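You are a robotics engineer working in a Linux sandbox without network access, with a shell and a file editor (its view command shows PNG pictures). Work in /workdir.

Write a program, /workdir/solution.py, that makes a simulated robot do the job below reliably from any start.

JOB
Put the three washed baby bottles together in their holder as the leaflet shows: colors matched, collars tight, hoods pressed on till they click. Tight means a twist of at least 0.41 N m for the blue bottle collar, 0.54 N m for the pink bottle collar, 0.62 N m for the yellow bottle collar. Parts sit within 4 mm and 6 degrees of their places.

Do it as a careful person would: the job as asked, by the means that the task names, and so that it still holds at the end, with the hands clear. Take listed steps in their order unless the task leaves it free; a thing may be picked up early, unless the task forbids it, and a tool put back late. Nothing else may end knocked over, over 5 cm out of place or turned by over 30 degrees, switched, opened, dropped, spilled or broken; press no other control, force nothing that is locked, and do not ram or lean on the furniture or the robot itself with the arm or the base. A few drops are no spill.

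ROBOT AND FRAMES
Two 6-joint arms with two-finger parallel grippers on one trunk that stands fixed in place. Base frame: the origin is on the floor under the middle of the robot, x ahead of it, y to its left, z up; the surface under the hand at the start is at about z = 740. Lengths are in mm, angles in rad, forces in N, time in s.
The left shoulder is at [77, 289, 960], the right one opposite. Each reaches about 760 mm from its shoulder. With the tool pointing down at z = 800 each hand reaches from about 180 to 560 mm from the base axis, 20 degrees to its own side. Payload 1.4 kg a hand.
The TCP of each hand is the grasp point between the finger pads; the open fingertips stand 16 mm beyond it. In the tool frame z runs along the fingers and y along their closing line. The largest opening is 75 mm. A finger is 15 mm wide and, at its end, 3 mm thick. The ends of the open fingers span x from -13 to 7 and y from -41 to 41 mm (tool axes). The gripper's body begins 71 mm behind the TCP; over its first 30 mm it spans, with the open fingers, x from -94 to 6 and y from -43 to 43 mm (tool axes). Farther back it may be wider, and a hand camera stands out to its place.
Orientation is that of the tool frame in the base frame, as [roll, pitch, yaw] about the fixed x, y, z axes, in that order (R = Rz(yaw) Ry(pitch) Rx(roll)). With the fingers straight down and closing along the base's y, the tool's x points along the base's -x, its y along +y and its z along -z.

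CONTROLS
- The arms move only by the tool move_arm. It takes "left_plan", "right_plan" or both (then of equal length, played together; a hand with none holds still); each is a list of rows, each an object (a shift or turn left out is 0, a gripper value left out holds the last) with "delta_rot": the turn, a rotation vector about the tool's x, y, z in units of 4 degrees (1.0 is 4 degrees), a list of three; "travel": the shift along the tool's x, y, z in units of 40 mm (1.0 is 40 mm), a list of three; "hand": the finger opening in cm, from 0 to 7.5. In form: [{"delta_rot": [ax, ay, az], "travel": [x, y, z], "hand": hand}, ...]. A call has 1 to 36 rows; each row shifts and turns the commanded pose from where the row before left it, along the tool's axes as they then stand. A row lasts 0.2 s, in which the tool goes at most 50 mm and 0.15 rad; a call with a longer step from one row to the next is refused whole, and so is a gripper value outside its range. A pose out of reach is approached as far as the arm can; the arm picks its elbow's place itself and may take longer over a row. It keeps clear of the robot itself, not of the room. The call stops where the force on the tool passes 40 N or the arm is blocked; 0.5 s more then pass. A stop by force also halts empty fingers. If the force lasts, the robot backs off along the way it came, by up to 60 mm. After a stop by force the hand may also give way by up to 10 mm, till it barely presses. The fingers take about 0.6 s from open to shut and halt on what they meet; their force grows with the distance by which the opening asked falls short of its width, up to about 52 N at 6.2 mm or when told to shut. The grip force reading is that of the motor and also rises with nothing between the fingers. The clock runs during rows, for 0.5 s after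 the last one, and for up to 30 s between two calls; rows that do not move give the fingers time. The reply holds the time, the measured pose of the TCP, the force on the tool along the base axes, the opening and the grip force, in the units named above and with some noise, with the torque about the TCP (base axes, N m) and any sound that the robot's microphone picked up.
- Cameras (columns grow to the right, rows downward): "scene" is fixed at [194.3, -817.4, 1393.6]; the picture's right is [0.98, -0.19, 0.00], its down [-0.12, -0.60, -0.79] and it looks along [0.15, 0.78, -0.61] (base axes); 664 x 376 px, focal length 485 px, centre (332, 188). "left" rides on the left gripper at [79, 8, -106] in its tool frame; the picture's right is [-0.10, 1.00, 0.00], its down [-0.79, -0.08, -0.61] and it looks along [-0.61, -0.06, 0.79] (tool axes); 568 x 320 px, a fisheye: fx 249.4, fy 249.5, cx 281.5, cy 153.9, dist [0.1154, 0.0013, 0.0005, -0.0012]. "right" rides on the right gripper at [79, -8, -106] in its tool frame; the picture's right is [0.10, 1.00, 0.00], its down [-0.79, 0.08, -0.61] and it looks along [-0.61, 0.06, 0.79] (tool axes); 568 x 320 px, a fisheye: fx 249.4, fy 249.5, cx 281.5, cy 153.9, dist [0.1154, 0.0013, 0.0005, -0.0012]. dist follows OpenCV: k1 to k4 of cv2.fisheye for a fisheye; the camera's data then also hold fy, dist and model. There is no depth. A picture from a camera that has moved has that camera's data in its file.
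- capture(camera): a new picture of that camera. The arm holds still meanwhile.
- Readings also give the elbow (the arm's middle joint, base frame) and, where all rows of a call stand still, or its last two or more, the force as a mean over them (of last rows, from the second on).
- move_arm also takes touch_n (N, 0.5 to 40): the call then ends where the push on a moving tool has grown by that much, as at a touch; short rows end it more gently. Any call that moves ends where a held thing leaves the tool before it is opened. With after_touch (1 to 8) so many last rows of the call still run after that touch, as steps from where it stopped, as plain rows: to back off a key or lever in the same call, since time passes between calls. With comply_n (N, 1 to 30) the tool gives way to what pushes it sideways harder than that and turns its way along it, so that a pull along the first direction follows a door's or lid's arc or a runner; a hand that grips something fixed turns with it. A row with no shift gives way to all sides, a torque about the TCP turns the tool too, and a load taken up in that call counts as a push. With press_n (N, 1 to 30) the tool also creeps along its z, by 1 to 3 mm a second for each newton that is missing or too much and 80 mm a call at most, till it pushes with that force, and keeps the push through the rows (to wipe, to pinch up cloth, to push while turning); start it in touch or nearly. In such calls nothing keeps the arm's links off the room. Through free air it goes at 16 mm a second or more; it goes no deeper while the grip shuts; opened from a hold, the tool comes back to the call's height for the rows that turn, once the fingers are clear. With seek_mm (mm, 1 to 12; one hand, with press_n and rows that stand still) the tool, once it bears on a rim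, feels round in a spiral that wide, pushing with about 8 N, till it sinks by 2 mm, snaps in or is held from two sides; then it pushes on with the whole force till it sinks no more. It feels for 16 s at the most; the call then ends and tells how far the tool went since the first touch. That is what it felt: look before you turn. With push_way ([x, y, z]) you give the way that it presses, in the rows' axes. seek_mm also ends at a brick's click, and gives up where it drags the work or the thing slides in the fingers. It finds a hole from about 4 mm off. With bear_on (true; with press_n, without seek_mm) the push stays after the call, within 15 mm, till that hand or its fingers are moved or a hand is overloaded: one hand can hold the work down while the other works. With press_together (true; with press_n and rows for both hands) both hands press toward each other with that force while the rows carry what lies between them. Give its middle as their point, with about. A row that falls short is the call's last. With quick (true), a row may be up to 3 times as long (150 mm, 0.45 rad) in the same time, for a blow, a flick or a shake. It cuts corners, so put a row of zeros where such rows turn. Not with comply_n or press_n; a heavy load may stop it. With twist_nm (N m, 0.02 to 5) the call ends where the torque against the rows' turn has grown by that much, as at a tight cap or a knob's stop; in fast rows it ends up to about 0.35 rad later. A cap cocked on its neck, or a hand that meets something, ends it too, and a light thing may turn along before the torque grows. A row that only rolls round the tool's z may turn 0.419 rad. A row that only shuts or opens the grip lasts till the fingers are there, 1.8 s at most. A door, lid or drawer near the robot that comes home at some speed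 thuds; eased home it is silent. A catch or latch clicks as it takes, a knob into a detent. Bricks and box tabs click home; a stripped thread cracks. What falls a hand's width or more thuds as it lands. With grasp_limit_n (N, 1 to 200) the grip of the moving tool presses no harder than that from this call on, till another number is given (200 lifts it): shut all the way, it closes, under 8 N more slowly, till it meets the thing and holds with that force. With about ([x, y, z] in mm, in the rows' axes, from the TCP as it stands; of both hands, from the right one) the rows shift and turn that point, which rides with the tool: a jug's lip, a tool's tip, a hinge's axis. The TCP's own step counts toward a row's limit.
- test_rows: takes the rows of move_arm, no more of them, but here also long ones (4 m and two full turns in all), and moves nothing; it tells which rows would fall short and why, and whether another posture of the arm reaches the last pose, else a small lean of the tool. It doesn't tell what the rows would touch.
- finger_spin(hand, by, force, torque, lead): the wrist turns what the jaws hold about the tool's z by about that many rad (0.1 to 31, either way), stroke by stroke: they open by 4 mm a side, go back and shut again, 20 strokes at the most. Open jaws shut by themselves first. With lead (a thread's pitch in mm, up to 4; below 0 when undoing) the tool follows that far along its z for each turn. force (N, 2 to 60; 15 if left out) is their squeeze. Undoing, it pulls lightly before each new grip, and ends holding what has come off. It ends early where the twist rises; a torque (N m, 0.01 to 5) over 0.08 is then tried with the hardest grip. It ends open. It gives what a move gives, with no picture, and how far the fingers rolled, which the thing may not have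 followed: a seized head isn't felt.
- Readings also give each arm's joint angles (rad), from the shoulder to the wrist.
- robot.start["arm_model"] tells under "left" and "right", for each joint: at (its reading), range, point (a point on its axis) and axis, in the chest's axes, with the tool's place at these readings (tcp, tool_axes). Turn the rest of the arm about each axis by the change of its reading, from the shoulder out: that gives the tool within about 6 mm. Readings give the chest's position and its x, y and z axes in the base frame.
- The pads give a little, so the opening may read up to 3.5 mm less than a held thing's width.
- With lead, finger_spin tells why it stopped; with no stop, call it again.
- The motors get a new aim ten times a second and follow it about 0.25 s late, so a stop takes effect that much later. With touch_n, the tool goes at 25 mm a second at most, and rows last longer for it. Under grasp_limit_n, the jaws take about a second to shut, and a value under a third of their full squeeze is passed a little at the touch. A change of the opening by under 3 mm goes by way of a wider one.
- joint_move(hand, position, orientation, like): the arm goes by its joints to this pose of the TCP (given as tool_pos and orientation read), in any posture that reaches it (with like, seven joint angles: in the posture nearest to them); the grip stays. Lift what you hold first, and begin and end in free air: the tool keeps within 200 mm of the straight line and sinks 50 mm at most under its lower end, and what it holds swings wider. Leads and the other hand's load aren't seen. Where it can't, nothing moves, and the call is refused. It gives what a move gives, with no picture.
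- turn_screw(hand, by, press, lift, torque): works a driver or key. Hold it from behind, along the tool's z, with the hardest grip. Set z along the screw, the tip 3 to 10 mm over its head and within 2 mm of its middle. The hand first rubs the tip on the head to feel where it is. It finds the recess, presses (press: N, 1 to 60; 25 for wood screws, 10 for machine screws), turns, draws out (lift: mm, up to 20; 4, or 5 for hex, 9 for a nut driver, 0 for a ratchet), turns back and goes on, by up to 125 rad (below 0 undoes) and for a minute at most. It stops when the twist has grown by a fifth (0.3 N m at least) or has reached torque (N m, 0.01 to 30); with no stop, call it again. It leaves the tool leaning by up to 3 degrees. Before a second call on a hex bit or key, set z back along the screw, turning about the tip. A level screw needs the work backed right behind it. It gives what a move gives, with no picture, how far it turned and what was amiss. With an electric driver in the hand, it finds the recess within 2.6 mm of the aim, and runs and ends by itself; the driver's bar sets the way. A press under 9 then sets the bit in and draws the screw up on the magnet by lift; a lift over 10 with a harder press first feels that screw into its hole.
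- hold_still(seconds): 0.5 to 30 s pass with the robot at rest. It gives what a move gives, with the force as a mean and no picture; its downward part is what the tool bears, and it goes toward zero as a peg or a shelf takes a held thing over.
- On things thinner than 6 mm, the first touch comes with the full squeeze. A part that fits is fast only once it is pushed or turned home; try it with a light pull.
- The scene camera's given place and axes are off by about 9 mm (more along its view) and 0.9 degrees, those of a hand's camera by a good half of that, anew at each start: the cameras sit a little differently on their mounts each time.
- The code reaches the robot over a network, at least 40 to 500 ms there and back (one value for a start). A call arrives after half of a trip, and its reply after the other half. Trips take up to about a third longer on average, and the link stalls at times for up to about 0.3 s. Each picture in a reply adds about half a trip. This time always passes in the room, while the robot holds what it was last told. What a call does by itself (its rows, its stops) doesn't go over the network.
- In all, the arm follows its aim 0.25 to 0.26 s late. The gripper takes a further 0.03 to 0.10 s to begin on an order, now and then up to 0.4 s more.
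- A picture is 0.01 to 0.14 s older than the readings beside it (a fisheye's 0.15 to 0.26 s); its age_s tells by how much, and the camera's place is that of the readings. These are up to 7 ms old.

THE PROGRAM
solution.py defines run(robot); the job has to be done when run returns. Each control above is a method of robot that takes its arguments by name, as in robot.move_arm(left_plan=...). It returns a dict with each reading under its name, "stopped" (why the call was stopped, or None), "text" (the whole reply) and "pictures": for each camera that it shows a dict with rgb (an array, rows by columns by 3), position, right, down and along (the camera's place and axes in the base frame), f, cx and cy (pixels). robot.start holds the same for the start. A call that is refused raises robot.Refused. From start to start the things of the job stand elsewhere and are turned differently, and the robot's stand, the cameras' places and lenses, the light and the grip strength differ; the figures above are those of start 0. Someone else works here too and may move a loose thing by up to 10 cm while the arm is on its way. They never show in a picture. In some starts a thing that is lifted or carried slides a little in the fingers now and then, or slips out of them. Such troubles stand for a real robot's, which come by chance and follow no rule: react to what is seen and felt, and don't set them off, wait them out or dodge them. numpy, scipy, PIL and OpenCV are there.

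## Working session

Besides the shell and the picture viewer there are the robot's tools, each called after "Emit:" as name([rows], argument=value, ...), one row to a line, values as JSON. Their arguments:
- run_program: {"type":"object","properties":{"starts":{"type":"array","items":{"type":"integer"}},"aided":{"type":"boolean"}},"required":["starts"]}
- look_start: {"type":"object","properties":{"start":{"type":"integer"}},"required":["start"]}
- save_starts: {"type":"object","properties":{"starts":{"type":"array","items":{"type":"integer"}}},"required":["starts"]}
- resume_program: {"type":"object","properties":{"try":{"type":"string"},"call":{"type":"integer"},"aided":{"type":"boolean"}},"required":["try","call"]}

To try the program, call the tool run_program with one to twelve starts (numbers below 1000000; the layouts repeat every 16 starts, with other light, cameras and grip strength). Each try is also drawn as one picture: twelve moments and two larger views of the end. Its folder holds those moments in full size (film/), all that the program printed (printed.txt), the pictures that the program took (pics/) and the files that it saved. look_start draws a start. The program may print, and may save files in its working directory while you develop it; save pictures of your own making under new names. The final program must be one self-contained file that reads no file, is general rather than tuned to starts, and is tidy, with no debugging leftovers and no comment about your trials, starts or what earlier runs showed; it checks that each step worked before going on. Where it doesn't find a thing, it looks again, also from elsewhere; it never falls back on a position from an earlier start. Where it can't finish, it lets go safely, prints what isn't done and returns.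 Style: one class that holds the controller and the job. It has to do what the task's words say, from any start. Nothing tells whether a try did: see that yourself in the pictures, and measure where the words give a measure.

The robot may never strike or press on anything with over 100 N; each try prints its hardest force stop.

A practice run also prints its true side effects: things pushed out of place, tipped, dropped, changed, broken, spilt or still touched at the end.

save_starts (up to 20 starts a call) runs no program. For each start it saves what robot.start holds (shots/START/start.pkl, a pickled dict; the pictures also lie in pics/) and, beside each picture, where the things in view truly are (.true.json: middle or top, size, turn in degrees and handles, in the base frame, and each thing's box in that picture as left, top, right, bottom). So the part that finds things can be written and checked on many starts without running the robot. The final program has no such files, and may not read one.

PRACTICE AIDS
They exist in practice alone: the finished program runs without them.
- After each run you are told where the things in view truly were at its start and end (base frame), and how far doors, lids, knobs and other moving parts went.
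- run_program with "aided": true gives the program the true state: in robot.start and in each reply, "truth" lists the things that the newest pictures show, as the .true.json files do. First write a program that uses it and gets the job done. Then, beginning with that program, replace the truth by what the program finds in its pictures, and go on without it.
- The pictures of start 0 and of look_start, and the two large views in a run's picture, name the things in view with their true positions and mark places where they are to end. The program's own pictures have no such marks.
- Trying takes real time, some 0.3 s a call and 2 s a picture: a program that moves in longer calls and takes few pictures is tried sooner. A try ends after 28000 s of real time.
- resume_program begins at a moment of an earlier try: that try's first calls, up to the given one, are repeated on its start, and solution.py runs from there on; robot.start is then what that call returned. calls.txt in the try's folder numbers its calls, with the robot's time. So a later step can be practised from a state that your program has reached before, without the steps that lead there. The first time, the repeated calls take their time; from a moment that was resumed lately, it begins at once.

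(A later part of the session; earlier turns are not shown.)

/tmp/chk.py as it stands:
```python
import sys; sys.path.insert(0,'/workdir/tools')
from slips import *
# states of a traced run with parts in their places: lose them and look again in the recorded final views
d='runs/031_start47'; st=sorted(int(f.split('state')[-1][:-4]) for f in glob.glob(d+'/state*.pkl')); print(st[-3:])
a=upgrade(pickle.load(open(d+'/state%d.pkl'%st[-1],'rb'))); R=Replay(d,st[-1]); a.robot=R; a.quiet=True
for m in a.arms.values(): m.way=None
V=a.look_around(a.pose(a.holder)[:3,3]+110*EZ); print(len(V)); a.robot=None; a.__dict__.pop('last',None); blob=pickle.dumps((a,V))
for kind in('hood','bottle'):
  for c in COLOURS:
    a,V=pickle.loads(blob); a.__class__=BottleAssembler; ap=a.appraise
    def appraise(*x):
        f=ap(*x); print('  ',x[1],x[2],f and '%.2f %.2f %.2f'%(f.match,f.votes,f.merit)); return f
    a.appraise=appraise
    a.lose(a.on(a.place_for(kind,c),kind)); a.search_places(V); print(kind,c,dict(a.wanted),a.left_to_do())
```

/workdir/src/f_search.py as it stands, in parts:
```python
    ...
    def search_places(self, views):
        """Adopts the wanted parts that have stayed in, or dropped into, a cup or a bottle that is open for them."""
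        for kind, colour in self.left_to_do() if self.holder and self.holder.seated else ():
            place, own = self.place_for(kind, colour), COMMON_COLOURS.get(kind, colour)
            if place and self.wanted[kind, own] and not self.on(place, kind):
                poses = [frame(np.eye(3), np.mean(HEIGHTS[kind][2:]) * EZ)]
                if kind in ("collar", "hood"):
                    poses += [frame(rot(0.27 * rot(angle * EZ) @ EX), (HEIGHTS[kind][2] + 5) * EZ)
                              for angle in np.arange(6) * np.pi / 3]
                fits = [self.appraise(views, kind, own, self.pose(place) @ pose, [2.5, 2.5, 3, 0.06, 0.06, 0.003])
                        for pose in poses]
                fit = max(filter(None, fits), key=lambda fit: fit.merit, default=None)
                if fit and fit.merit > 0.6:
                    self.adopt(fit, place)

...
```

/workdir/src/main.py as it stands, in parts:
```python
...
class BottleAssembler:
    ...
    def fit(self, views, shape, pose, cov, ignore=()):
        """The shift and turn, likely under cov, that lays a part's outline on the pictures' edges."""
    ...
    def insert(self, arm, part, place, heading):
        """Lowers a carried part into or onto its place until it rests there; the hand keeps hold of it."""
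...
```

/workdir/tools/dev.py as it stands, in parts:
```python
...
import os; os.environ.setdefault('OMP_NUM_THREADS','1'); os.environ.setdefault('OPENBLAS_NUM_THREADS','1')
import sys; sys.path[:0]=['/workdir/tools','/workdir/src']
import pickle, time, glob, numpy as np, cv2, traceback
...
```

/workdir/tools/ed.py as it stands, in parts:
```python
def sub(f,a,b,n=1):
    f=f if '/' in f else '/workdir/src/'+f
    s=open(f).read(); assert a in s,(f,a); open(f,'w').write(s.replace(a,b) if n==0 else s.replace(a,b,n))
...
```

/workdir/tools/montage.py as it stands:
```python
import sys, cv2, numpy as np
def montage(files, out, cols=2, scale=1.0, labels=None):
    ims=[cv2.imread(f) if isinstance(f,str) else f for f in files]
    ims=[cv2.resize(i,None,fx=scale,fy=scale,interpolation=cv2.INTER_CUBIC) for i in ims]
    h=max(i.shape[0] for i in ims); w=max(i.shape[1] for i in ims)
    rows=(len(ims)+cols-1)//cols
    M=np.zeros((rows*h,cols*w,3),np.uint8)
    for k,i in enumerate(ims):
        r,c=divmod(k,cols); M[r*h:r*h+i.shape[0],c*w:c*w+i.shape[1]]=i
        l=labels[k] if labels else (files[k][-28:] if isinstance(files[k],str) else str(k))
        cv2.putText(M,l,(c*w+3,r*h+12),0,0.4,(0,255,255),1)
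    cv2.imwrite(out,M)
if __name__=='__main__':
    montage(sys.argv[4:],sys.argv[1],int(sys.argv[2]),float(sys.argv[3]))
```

```bash
cd /workdir; export PYTHONWARNINGS=ignore; cat > /tmp/e2.py <<'EOF'
import sys; sys.path.insert(0,'/workdir/tools')
from ed import sub
sub('src/f_search.py','''                if fit and fit.merit > 0.6:
''','''                if fit and fit.merit > (0.6 if kind == "hood" else 0.45):
''')
EOF
python /tmp/e2.py; python tools/build.py; cat tools/show.py | head -40; python tools/show.py 037_4 505 550 | cut -c1-220; ls runs/037_start4 | head -30; ls runs/037_start4/pics | tail -5
```

```text
1852 lines
"""show.py RUN [first last] : trace with errors against the truth;  show.py RUN -p call,call,... : overlays"""
from dev import *
from main import *
from montage import montage
def kind_of(t): k=[k for k in('collar','hood','baby','stand','vent','nipple','holder') if k in t['name']]; return {'baby':'bottle'}.get(k[0],k[0]) if k else None
def true_foot(part,truth,off=0):
    k,c,P,_=part; C=[]
    for t in truth or []:
        if k=='cup' and kind_of(t)=='holder':
            a=np.radians(t['yaw']); C+=[(np.array([*t['centre'][:2],t['foot_top_z'][0]])+j*88*np.array([np.cos(a),np.sin(a),0]),t['tilt']) for j in(-1,0,1)]
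        elif kind_of(t)==k and (c not in COLOURS or c in t['name']): C.append((np.array([*t['centre'][:2],t['foot_top_z'][0]]),t['tilt']))
    if not C: return None,None
    p,tilt=min(C,key=lambda p:norm(p[0]-P[:3,3]-off))
    return (p,tilt) if norm(p-P[:3,3]-off)<45 or c in COLOURS and k!='cup' else (None,None)
def mid(part): return np.array([*apply(part[2],EZ*PROFILES[part[0]][np.argmax([p[1] for p in PROFILES[part[0]]])][1]/2)[:2],part[2][2,3]])
def gauge(E):
    for e in E:
        if e['tag']=='inspect' and e['truth']:
            D=[(t-mid(p)) for p in e['parts'] for t in [true_foot(p,e['truth'])[0]] if t is not None and p[3] not in HANDS]
            if len(D)>2: return np.median(D,0)*[1,1,0]
    return np.zeros(3)
def run_dir(r): return glob.glob('/workdir/runs/%s*'%r.replace('_','_start'))[0] if '/' not in r else r
def overlay(d,e,a,crop=None):
    st,L=pickle.load(open(d+'/rec.pkl','rb')); p=[x for x in L if x[0]=='capture'][e['pic']][2]['pictures'][e['hand']]
    im=cv2.imread(picture_files(d)[e['pic']]); v=SimpleNamespace(focal=np.array([p['f'],p['fy']]),centre=np.array([p['cx'],p['cy']]),bend=np.r_[p['dist'][::-1],1])
    g=min(2.5,110/im[:200].mean()); im=cv2.resize(np.uint8(np.clip(im*max(g,1),0,255)),None,fx=2,fy=2,interpolation=cv2.INTER_CUBIC); C=e['camera']
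    for i,(k,c,P,_) in enumerate(e['parts']):
        if i in e['seen'] or i in e['needed']:
            pts=apply(P,a.outline(a.shapes[k],apply(inv(P),C[:3,3]),3.)[0])
            for u in (a.project(v,C,pts)+.5)*2-.5: cv2.circle(im,(int(u[0]*8),int(u[1]*8)),7,(0,0,255) if i in e['needed'] else (0,255,0),-1,cv2.LINE_AA,3)
    im=im[::-1,::-1]
    return im[:,248:888].copy() if crop else im.copy()
if __name__=='__main__':
    d=run_dir(sys.argv[1]); E=pickle.load(open(d+'/events.pkl','rb')); off=gauge(E)
    if len(sys.argv)>2 and sys.argv[2] in('-p','-w'):
        a=BottleAssembler.__new__(BottleAssembler); a.shapes={k:a.make_shape(k) for k in PROFILES}; C=list(map(int,sys.argv[3].split(',')))
        S=[e for c in C for e in E if e['tag']=='inspect' and e['call']==c]; wide=sys.argv[2]=='-w'
        montage([overlay(d,e,a,not wide) for e in S],'/workdir/view/a.png',min(len(S),2 if wide else 3),.7 if wide else .8,['%d %s'%(e['call'],e['who']) for e in S]); sys.exit()
    lo,hi=(int(sys.argv[2]),int(sys.argv[3])) if len(sys.argv)>3 else (0,1e9); st,L=pickle.load(open(d+'/rec.pkl','rb'))
    f=lambda v:'(%s)'%' '.join('%.1f'%x for x in v)
509 place nipple [462. 314. 854.]: None
509 place nipple [462. 314. 854.]: None
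509 GIVEN UP Unfinished('not found: amber nipple')
509 fetch pink collar pink bottle left 0.50 collar take -0.45 give 0.66 ease 1.00
  511 reach_for L | collar 0.95 z739.9 t0.0 err(-0.1 -0.7 -0.1) t0 o: 
  513 reach_for L | collar 0.91 z739.9 t0.0 err(-0.1 -0.7 -0.1) t0 o: 
  516 pick_up L | collar 0.82 z740.2 t0.3 err(-0.3 0.6 0.2) t0 o: 
517 insert left pink collar pink bottle 0.66
  520 insert L | collar 0.79 z907.6 t1.3 err(-1.2 -0.3 0.6) t1 | bottle -- z746.5 t1.1 err(-1.1 -0.7 0.5) t0 || est(10.8 1.6 161.1) true(10.0 1.0 161.0) o: cu0.8 ve1.3 ni1.1 bo1.3 ho0.9 co0.9
  522 insert L | collar 0.84 z866.3 t8.4 err(-2.0 -2.0 5.3) t9 o: ve0.3 bo0.2 cu1.0 bo1.2 ni1.0 bo1.3 ho0.9 co0.9
  524 insert L | collar 0.69 z847.6 t1.0 err(-1.5 -2.0 0.6) t1 o: ve0.4 bo0.5 cu0.9 cu0.8 bo1.3 ni0.8 bo1.3 co0.9
  527 withdraw L | collar 0.90 z847.3 t1.0 err(-2.5 -1.3 1.3) t0 o: bo1.2 ni1.0
527 tighten pink collar
527 run_down pink collar
  529 reach_for L | collar 0.86 z846.0 t1.0 err(-1.9 -1.0 0.0) t0 o: ni1.1 ho0.8 co0.7
  531 reach_for L | collar 0.39 z846.0 t1.0 err(-1.9 -1.0 0.0) t0 o: 
531 Trying again: the pink collar is not where it was
531 get_clear 
533 find_again 
540 tighten pink collar
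540 run_down pink collar
  544 reach_for R | collar 0.59 z845.5 t0.7 err(-0.7 -0.0 -0.5) t0 o: ni1.1 ho0.8
  546 reach_for R | collar 0.03 z845.5 t0.7 err(-0.7 -0.0 -0.5) t0 o: 
546 Trying again: the pink collar is not where it was
546 get_clear 
548 find_again 
calls.txt
events.pkl
film
film.png
pics
places125.pkl
places150.pkl
places221.pkl
places244.pkl
places295.pkl
places316.pkl
places377.pkl
places395.pkl
places437.pkl
places474.pkl
places497.pkl
places50.pkl
places503.pkl
places509.pkl
places540.pkl
places557.pkl
places574.pkl
places590.pkl
places607.pkl
places624.pkl
places667.pkl
places680.pkl
places694.pkl
places707.pkl
places71.pkl
901_left.png
904_left.json
904_left.png
907_left.json
907_left.png
```

```bash
cd /workdir; export PYTHONWARNINGS=ignore; python tools/show.py 037_4 -p 529,531,544,546,561,563; python tools/show.py 037_4 550 720 | cut -c1-170 | head -70
```

```text
557 tighten pink collar
557 run_down pink collar
  561 reach_for R | collar 0.59 z845.5 t0.5 err(-0.6 0.2 -0.5) t0 o: ni1.1 ho0.8
  563 reach_for R | collar 0.22 z845.5 t0.5 err(-0.6 0.2 -0.5) t0 o: 
563 Trying again: the pink collar is not where it was
563 get_clear 
565 find_again 
574 tighten pink collar
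574 run_down pink collar
  578 reach_for R | collar 0.61 z845.6 t0.4 err(-0.6 0.2 -0.4) t0 o: ni1.1 ho0.8
  580 reach_for R | collar 0.27 z845.6 t0.4 err(-0.6 0.2 -0.4) t0 o: 
580 Trying again: the pink collar is not where it was
580 get_clear 
582 find_again 
590 tighten pink collar
590 run_down pink collar
  594 reach_for R | collar 0.59 z845.4 t0.4 err(-0.5 0.2 -0.6) t0 o: ni1.1 ho0.8
  596 reach_for R | collar 0.20 z845.4 t0.4 err(-0.5 0.2 -0.6) t0 o: 
596 Trying again: the pink collar is not where it was
596 get_clear 
598 find_again 
607 tighten pink collar
607 run_down pink collar
  611 reach_for R | collar 0.63 z845.4 t0.4 err(-0.6 0.1 -0.6) t0 o: ni1.1 ho0.8
  613 reach_for R | collar 0.40 z845.4 t0.4 err(-0.6 0.1 -0.6) t0 o: 
613 Trying again: the pink collar is not where it was
613 get_clear 
615 find_again 
624 tighten pink collar
624 run_down pink collar
  626 reach_for L | collar 0.90 z845.5 t0.4 err(-0.7 0.1 -0.5) t0 o: ni1.0 ho0.7 co0.7
  628 reach_for L | collar 0.67 z845.4 t0.4 err(-0.7 0.1 -0.6) t0 o: 
  632 run_down L | collar 0.59 z845.1 t0.4 err(-0.6 1.7 0.1) t0 o: bo0.7 ni1.2
  636 run_down L | collar 0.64 z844.2 t0.4 err(-0.6 1.1 0.2) t0 o: bo0.6 ni1.2
  641 run_down L | collar 0.63 z843.4 t0.4 err(-0.7 1.9 0.4) t0 o: bo0.5 ni1.2
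  646 run_down L | collar 0.58 z842.4 t0.4 err(-1.0 1.5 0.4) t0 o: bo0.7 ni1.1
  652 run_down L | collar 0.55 z841.5 t0.4 err(-0.9 1.5 -0.5) t0 o: bo0.6 ni1.1
  657 run_down L | collar 0.44 z841.5 t0.5 err(-1.2 1.6 0.5) t0 o: bo0.7 ni1.1
657 Trying again: the pink collar is not where it was
657 get_clear 
659 find_again 
667 tighten pink collar
667 run_down pink collar
  669 reach_for L | collar 0.90 z840.5 t0.5 err(-1.1 0.1 -0.5) t0 o: ni1.1 ho0.7 co0.7
  671 reach_for L | collar 0.52 z840.5 t0.5 err(-1.1 0.1 -0.5) t0 o: 
671 Trying again: the pink collar is not where it was
671 get_clear 
673 find_again 
680 tighten pink collar
680 run_down pink collar
  682 reach_for L | collar 0.88 z840.4 t0.5 err(-1.1 0.0 -0.6) t0 o: ni1.1 ho0.7 co0.7
  684 reach_for L | collar 0.45 z840.4 t0.5 err(-1.1 0.0 -0.6) t0 o: 
684 Trying again: the pink collar is not where it was
684 get_clear 
686 find_again 
694 tighten pink collar
694 run_down pink collar
  696 reach_for L | collar 0.88 z840.4 t0.6 err(-1.0 0.0 -0.6) t0 o: ni1.1 bo1.1 ho0.7 co0.7
  698 reach_for L | collar 0.44 z840.4 t0.6 err(-1.0 0.0 -0.6) t0 o: 
698 Trying again: the pink collar is not where it was
698 get_clear 
700 find_again 
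707 tighten pink collar
707 run_down pink collar
  709 reach_for L | collar 0.89 z840.4 t0.6 err(-1.0 0.0 -0.6) t0 o: ni1.1 bo1.1 ho0.7 co0.7
  711 reach_for L | collar 0.58 z840.3 t0.6 err(-1.0 0.0 -0.7) t0 o: 
  713 pick_up L | bottle 0.71 z746.0 t0.5 err(-1.2 -1.0 -1.0) t1 o: 
  718 tighten L | bottle 1.14 z884.6 t0.9 err(1.2 0.5 0.6) t1 o: co0.7 ni1.1
  720 twist_tight R | bottle 1.11 z884.6 t1.0 err(1.0 1.1 -0.4) t1 o: 
```

View /workdir/view/a.png

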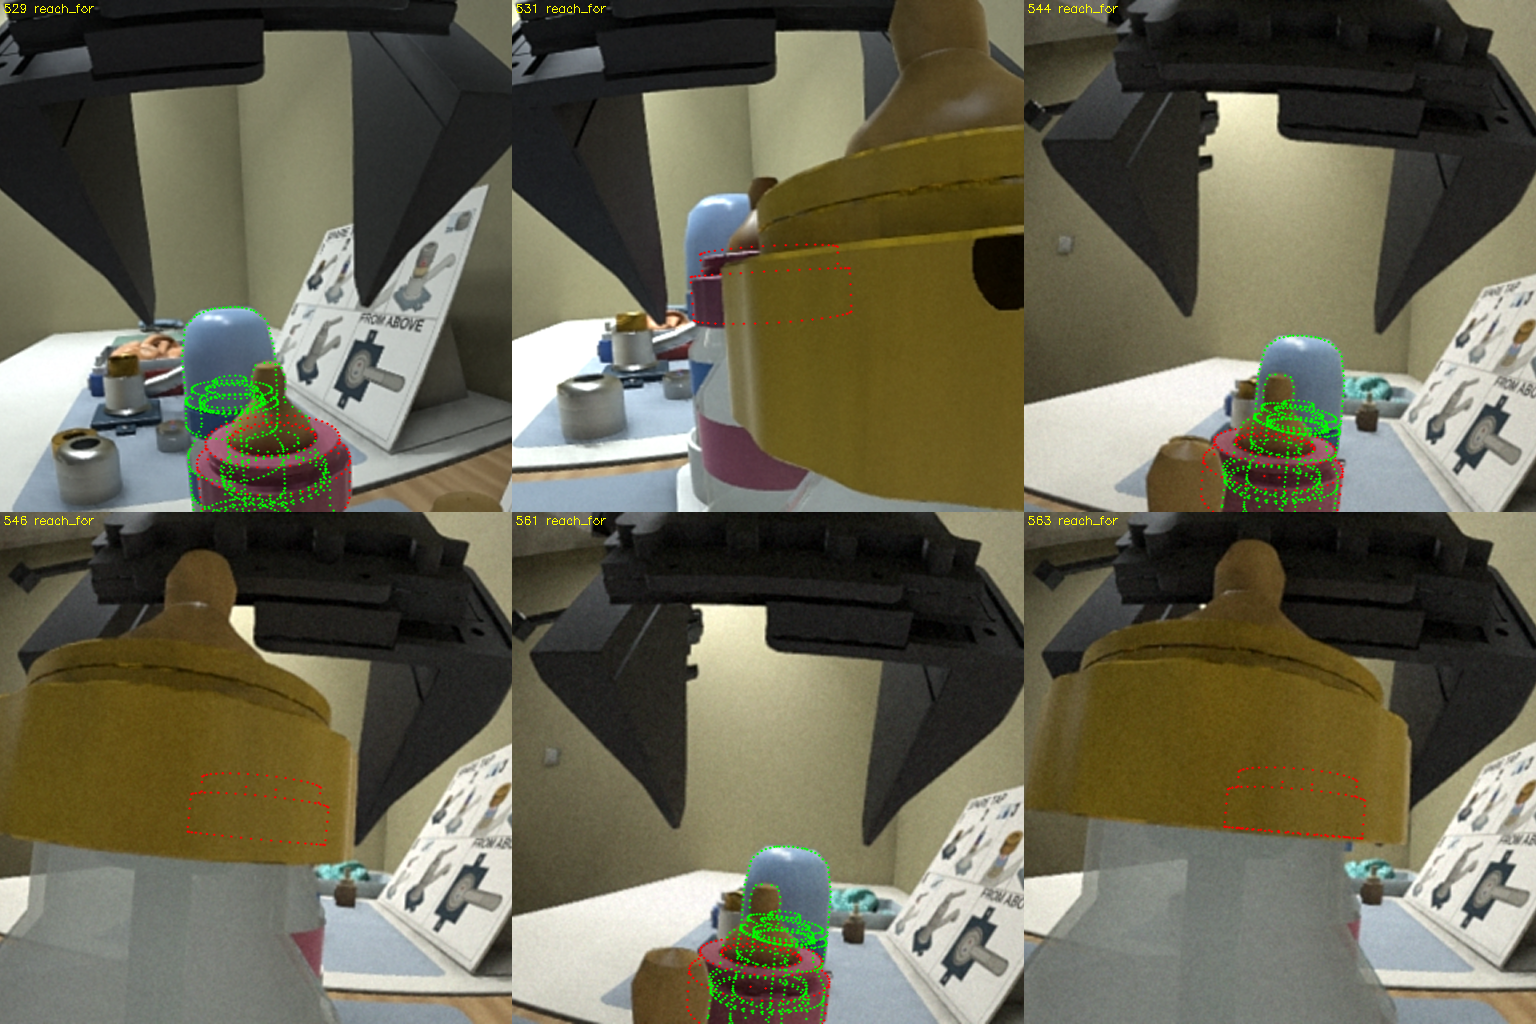

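```bash
cd /workdir; export PYTHONWARNINGS=ignore; head -30 tools/fake.py; tail -25 tools/fake.py; ls /tmp/world*.pkl; (python /tmp/chk.py > /tmp/o1.txt 2>&1 &  python /tmp/ev2.py 4_310 20006_389 12_493 3_482 9_503 > /tmp/o2.txt 2>&1; wait); grep -v '^   ' /tmp/o1.txt; cat /tmp/o2.txt; awk 'length>120' src/main.py; python -m pyflakes src/main.py 2>&1 | head
```

```text
"""a perfect kinematic robot without pictures: runs the job's logic and checks the paths against the obstacle model"""
from traced import *
class Fake:
    class Refused(Exception): pass
    def __init__(s,a): s.a=a; s.log=[]; s.truth=None; s.r=dict(a.reading); s.cmd={h:a.arms[h].aim.copy() for h in HANDS}; s.rows=0; s.worst={}
    def move_arm(s,**k):
        a=s.a; who=[f.name for f in traceback.extract_stack() if f.filename.endswith('main.py')]; s.rows+=max(len(v) for v in k.values())+2.5
        for h in HANDS:
            arm=a.arms[h]
            for row in k.get(h+'_plan',[]):
                if 'hand' in row:
                    kind=[arm.way and arm.way.grasp]
                    s.r[h+'_gripper_width']=row['hand']*10 or GRASPS[kind[0]][3]
                s.cmd[h]=s.cmd[h]@frame(rot(np.radians(np.array(row.get('delta_rot',[0,0,0]))*4)),np.array(row.get('travel',[0,0,0]))*40)
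                q0=a.joints(arm,s.pose(h)); ld=a.loads(arm,q0); q=a.joints(arm,s.cmd[h])+DROOP*ld; q=q0+np.sign(q-q0)*np.maximum(abs(q-q0)-FRICTION-FRICTION_BY_LOAD*abs(ld),0)
                P=a.chain(arm,q)[0]; s.r[h+'_tool_pos']=P[:3,3]; s.r[h+'_orientation']=Rotation.from_matrix(P[:3,:3]).as_euler('xyz')
                if 'travel' in who:
                    T=a.true_tool(a.posture(arm,q))[0]; g=np.maximum(*a.gaps(T,a.balls(arm,s.r[h+'_gripper_width']),a.obstacles())).min()
                    key=who[who.index('travel')-1]; s.worst[key]=min(s.worst.get(key,(99,))[0],g),
                    s.worst['lee']=min(s.worst.get('lee',(9,))[0],a.leeway(arm,T)),
        if 'twist' in who: s.r['left_moment']=s.r['right_moment']=[0,0,0]; s.k=getattr(s,'k',0)+1; up=[h for h in HANDS if len(a.riders(a.arms[h]))>1][0]; s.r[up+'_moment']=[0,0,[1,2,3,1,0][(s.k-1)%5]]
        s.r['heard']='snap' if 'press_home' in who else None; s.most=max(getattr(s,'most',(0,'')),(max(len(v) for v in k.values())*any(w in who for w in('press_home','run_down'))*('travel' not in who),who[-4])); s.r['stopped']=None; s.log.append(('move_arm',)); return dict(s.r)
    def joint_move(s,hand,position,orientation,like):
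        s.cmd[hand]=frame(Rotation.from_euler('xyz',orientation).as_matrix(),position); s.log.append(('joint_move',)); return dict(s.r)
    def pose(s,h): return frame(Rotation.from_euler('xyz',s.r[h+'_orientation']).as_matrix(),s.r[h+'_tool_pos'])
class Blind(Traced):
    quiet=True
    def height_in(s,p,q): return super().height_in(p,q)-3
    def inspect(s,arm,needed,others=(),unsteady=2):
        s.robot.log.append(('capture',))
                    T=a.true_tool(a.posture(arm,q))[0]; g=np.maximum(*a.gaps(T,a.balls(arm,s.r[h+'_gripper_width']),a.obstacles())).min()
                    key=who[who.index('travel')-1]; s.worst[key]=min(s.worst.get(key,(99,))[0],g),
                    s.worst['lee']=min(s.worst.get('lee',(9,))[0],a.leeway(arm,T)),
        if 'twist' in who: s.r['left_moment']=s.r['right_moment']=[0,0,0]; s.k=getattr(s,'k',0)+1; up=[h for h in HANDS if len(a.riders(a.arms[h]))>1][0]; s.r[up+'_moment']=[0,0,[1,2,3,1,0][(s.k-1)%5]]
        s.r['heard']='snap' if 'press_home' in who else None; s.most=max(getattr(s,'most',(0,'')),(max(len(v) for v in k.values())*any(w in who for w in('press_home','run_down'))*('travel' not in who),who[-4])); s.r['stopped']=None; s.log.append(('move_arm',)); return dict(s.r)
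    def joint_move(s,hand,position,orientation,like):
        s.cmd[hand]=frame(Rotation.from_euler('xyz',orientation).as_matrix(),position); s.log.append(('joint_move',)); return dict(s.r)
    def pose(s,h): return frame(Rotation.from_euler('xyz',s.r[h+'_orientation']).as_matrix(),s.r[h+'_tool_pos'])
class Blind(Traced):
    quiet=True
    def height_in(s,p,q): return super().height_in(p,q)-3
    def inspect(s,arm,needed,others=(),unsteady=2):
        s.robot.log.append(('capture',))
        if sys._getframe(1).f_code.co_name=='run_down': s.mean[needed[0].unknowns[2]]-=.9
    def review(s,views,point): pass
    def look(s,arm,*a): s.robot.log.append(('capture',))
for s in map(int,sys.argv[1:]):
    a=pickle.load(open(f'/tmp/world{s}.pkl','rb')); a.__class__=Blind; a.clicks=0
    for p in a.parts+a.stands: p.tried=Counter(); p.clicked=False
    for m in a.arms.values(): m.calls=0; m.way=None
    a.robot=Fake(a); t=time.process_time()
    try: a.work(); a.stand_down()
    except Exception as e: print(s,repr(e),[(f.name,f.lineno) for f in traceback.extract_tb(e.__traceback__)][-3:])
    C=lambda n:[e['what'] for e in a.events if e.get('name')==n and e['tag']=='call']
    print(s,a.left_to_do(),'calls',len(a.robot.log),'sim s %.0f'%(a.robot.rows*.2),'cpu %.0f'%(time.process_time()-t),{k:round(float(v[0]),2) for k,v in a.robot.worst.items()},C('set_down'),'hard',[w for w in C('fetch') if float(w.split()[-1])<.35 or 'teat' in w or ' 1.05 ' in w or ' 1.17 ' in w],len(C('insert')),flush=True)
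/tmp/world0.pkl
/tmp/world1.pkl
/tmp/world10.pkl
/tmp/world100.pkl
/tmp/world101.pkl
/tmp/world102.pkl
/tmp/world103.pkl
/tmp/world104.pkl
/tmp/world105.pkl
/tmp/world106.pkl
/tmp/world107.pkl
/tmp/world108.pkl
/tmp/world109.pkl
/tmp/world11.pkl
/tmp/world110.pkl
/tmp/world111.pkl
/tmp/world112.pkl
/tmp/world113.pkl
/tmp/world114.pkl
/tmp/world115.pkl
/tmp/world116.pkl
/tmp/world117.pkl
/tmp/world118.pkl
/tmp/world119.pkl
/tmp/world12.pkl
/tmp/world120.pkl
/tmp/world121.pkl
/tmp/world122.pkl
/tmp/world123.pkl
/tmp/world124.pkl
/tmp/world125.pkl
/tmp/world126.pkl
/tmp/world127.pkl
/tmp/world128.pkl
/tmp/world129.pkl
/tmp/world13.pkl
/tmp/world130.pkl
/tmp/world131.pkl
/tmp/world132.pkl
/tmp/world133.pkl
/tmp/world134.pkl
/tmp/world135.pkl
/tmp/world136.pkl
/tmp/world137.pkl
/tmp/world138.pkl
/tmp/world139.pkl
/tmp/world14.pkl
/tmp/world140.pkl
/tmp/world141.pkl
/tmp/world142.pkl
/tmp/world143.pkl
/tmp/world144.pkl
/tmp/world145.pkl
/tmp/world146.pkl
/tmp/world147.pkl
/tmp/world148.pkl
/tmp/world149.pkl
/tmp/world15.pkl
/tmp/world150.pkl
/tmp/world151.pkl
/tmp/world152.pkl
/tmp/world153.pkl
/tmp/world154.pkl
/tmp/world155.pkl
/tmp/world156.pkl
/tmp/world157.pkl
/tmp/world158.pkl
/tmp/world159.pkl
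/tmp/world160.pkl
/tmp/world161.pkl
/tmp/world162.pkl
/tmp/world163.pkl
/tmp/world2.pkl
/tmp/world3.pkl
/tmp/world4.pkl
/tmp/world5.pkl
/tmp/world6.pkl
/tmp/world7.pkl
/tmp/world8.pkl
/tmp/world9.pkl
[652, 663, 673]
3
hood blue {} [('hood', 'blue')]
hood pink {} []
hood yellow {} []
bottle blue {} []
bottle pink {} []
bottle yellow {} []
4_310 SLIP yellow collar hover 123 | wanted [('collar', 'yellow')] -> [] -> [] | merits {('collar', 'yellow'): np.float64(0.53)} 4s
      yellow collar on yellow bottle seated False [451. 119. 861.] tilt 22 true ([453.0, 119.0, 862.0], 23)
20006_389 SLIP pink collar hover 124 | wanted [('collar', 'pink')] -> [] -> [] | merits {('collar', 'pink'): np.float64(0.73)} 4s
      pink collar on pink bottle seated False [612.  48. 860.] tilt 17 true ([615.0, 45.0, 861.0], 17)
12_493 SLIP pink hood lift 17 | wanted [('hood', 'pink')] -> [('hood', 'pink')] -> [] | merits {('hood', 'pink'): 0} 5s
      pink hood on None seated False [ 411. -177.  764.] tilt 0 true ([411.0, -179.0, 764.0], 0)
3_482 SLIP blue hood hover 136 | wanted [('hood', 'blue')] -> [] -> [] | merits {('hood', 'blue'): np.float64(0.89)} 3s
      blue hood on blue bottle seated True [469.  -2. 878.] tilt 1 true ([470.0, -5.0, 879.0], 0)
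9_503 SLIP pink hood hover 121 | wanted [('hood', 'pink')] -> [] -> [] | merits {('hood', 'pink'): np.float64(0.78)} 3s
      pink hood on pink bottle seated False [555.  88. 879.] tilt 0 true ([558.0, 82.0, 879.0], 0)
python3.13: No module named pyflakes
```

```bash
cd /workdir; grep -h -c "" runs/03[1-6]*/printed.txt | wc -l; grep -H -i "trying again\|stopped\|not done" runs/03[1-6]*/printed.txt | cut -c1-170
```

```text
62
runs/031_start42/printed.txt:154 Trying again: the amber nipple is not where it was.
runs/031_start45/printed.txt:123 Trying again: the green vent is not where it was.
runs/031_start45/printed.txt:269 Trying again: the blue collar is not where it was.
runs/032_start54/printed.txt:Trying again: the fingers closed to 32 mm on the nipple.
runs/032_start54/printed.txt:Trying again: the yellow collar is not where it was.
runs/032_start55/printed.txt:Trying again: the green vent is not where it was.
runs/032_start57/printed.txt:Trying again: the green vent is not where it was.
runs/032_start60/printed.txt:Trying again: the amber nipple is not where it was.
runs/032_start62/printed.txt:Trying again: the yellow collar is not where it was.
runs/032_start64/printed.txt:Trying again: the amber nipple is not where it was.
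runs/032_start65/printed.txt:Trying again: the amber nipple is not where it was.
runs/034_start0/printed.txt:33 Trying again: the pink bottle is not where it was
runs/034_start0/printed.txt:115 Trying again: the green vent is not where it was
runs/034_start0/printed.txt:158 Trying again: the amber nipple is not where it was
runs/034_start1/printed.txt:57 Trying again: the yellow cup is not where it was
runs/034_start1/printed.txt:113 Trying again: the green vent is not where it was
runs/034_start1/printed.txt:170 Trying again: the blue bottle is not where it was
runs/034_start12/printed.txt:34 Trying again: the blue bottle is not where it was
runs/034_start12/printed.txt:100 Trying again: the green vent is not where it was
runs/034_start12/printed.txt:168 Trying again: the pink bottle is not where it was
runs/034_start5/printed.txt:51 Trying again: the yellow bottle is not where it was
runs/034_start5/printed.txt:85 Trying again: the pink cup is not where it was
runs/034_start5/printed.txt:110 Trying again: the green vent is not where it was
runs/034_start5/printed.txt:179 Trying again: the blue bottle is not where it was
runs/035_start70/printed.txt:Trying again: the yellow collar is not where it was.
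runs/036_start1002/printed.txt:Trying again: the amber nipple is not where it was.
runs/036_start20006/printed.txt:Trying again: the green vent is not where it was.
runs/036_start20006/printed.txt:Trying again: the fingers closed to 9 mm on the nipple.
runs/036_start20006/printed.txt:Trying again: stopped in row 7 (left hand): the held thing left the tool.
runs/036_start20006/printed.txt:Stopped: not found: pink bottle.
runs/036_start20006/printed.txt:Not done: bottle of the pink bottle, vent of the pink bottle, nipple of the pink bottle, collar of the pink bottle, hood of the blue bottl
runs/036_start7003/printed.txt:Trying again: the yellow collar is not where it was.
runs/036_start71/printed.txt:Trying again: the amber nipple is not where it was.
runs/036_start77/printed.txt:Trying again: the pink collar is not where it was.
```

```bash
cd /workdir; export PYTHONWARNINGS=ignore; (python tools/fake.py 6 > /tmp/o1.txt 2>&1 &  python tools/fake.py 15 > /tmp/o2.txt 2>&1; wait); cut -c1-300 /tmp/o1.txt /tmp/o2.txt; cp src/main.py solution.py; cp src/main.py keep/solution_038.py; cp -r src keep/src_038; python -c "import solution; print(solution.run)"; tail -8 solution.py
```

```text
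6 [] calls 464 sim s 848 cpu 57 {'park': 12.58, 'lee': 0.03, 'reach_for': 4.52, 'insert': 3.78, 'tighten': 13.92, 'twist_tight': 40.22, 'set_down': 31.98, 'look_from': 8.76} ['right blue hood '] hard ['yellow bottle yellow cup right 0.65 bottle take 1.05 give 0.43 ease 1.00', 'green vent blue bottle
15 [] calls 495 sim s 939 cpu 55 {'park': 8.79, 'lee': 0.03, 'reach_for': 4.4, 'insert': 2.51, 'tighten': 14.12, 'twist_tight': 48.04, 'look_from': 31.54} [] hard [] 18
<function run at 0x7f39a7688a40>
            print(f"Stopped: {trouble}.")
        self.stand_down()
        due = ", ".join(f"{kind} of the {colour} bottle" for kind, colour in self.left_to_do())
        print(f"Not done: {due}." if due else "All three bottles are put together.")


def run(robot):
    BottleAssembler(robot).run()
```

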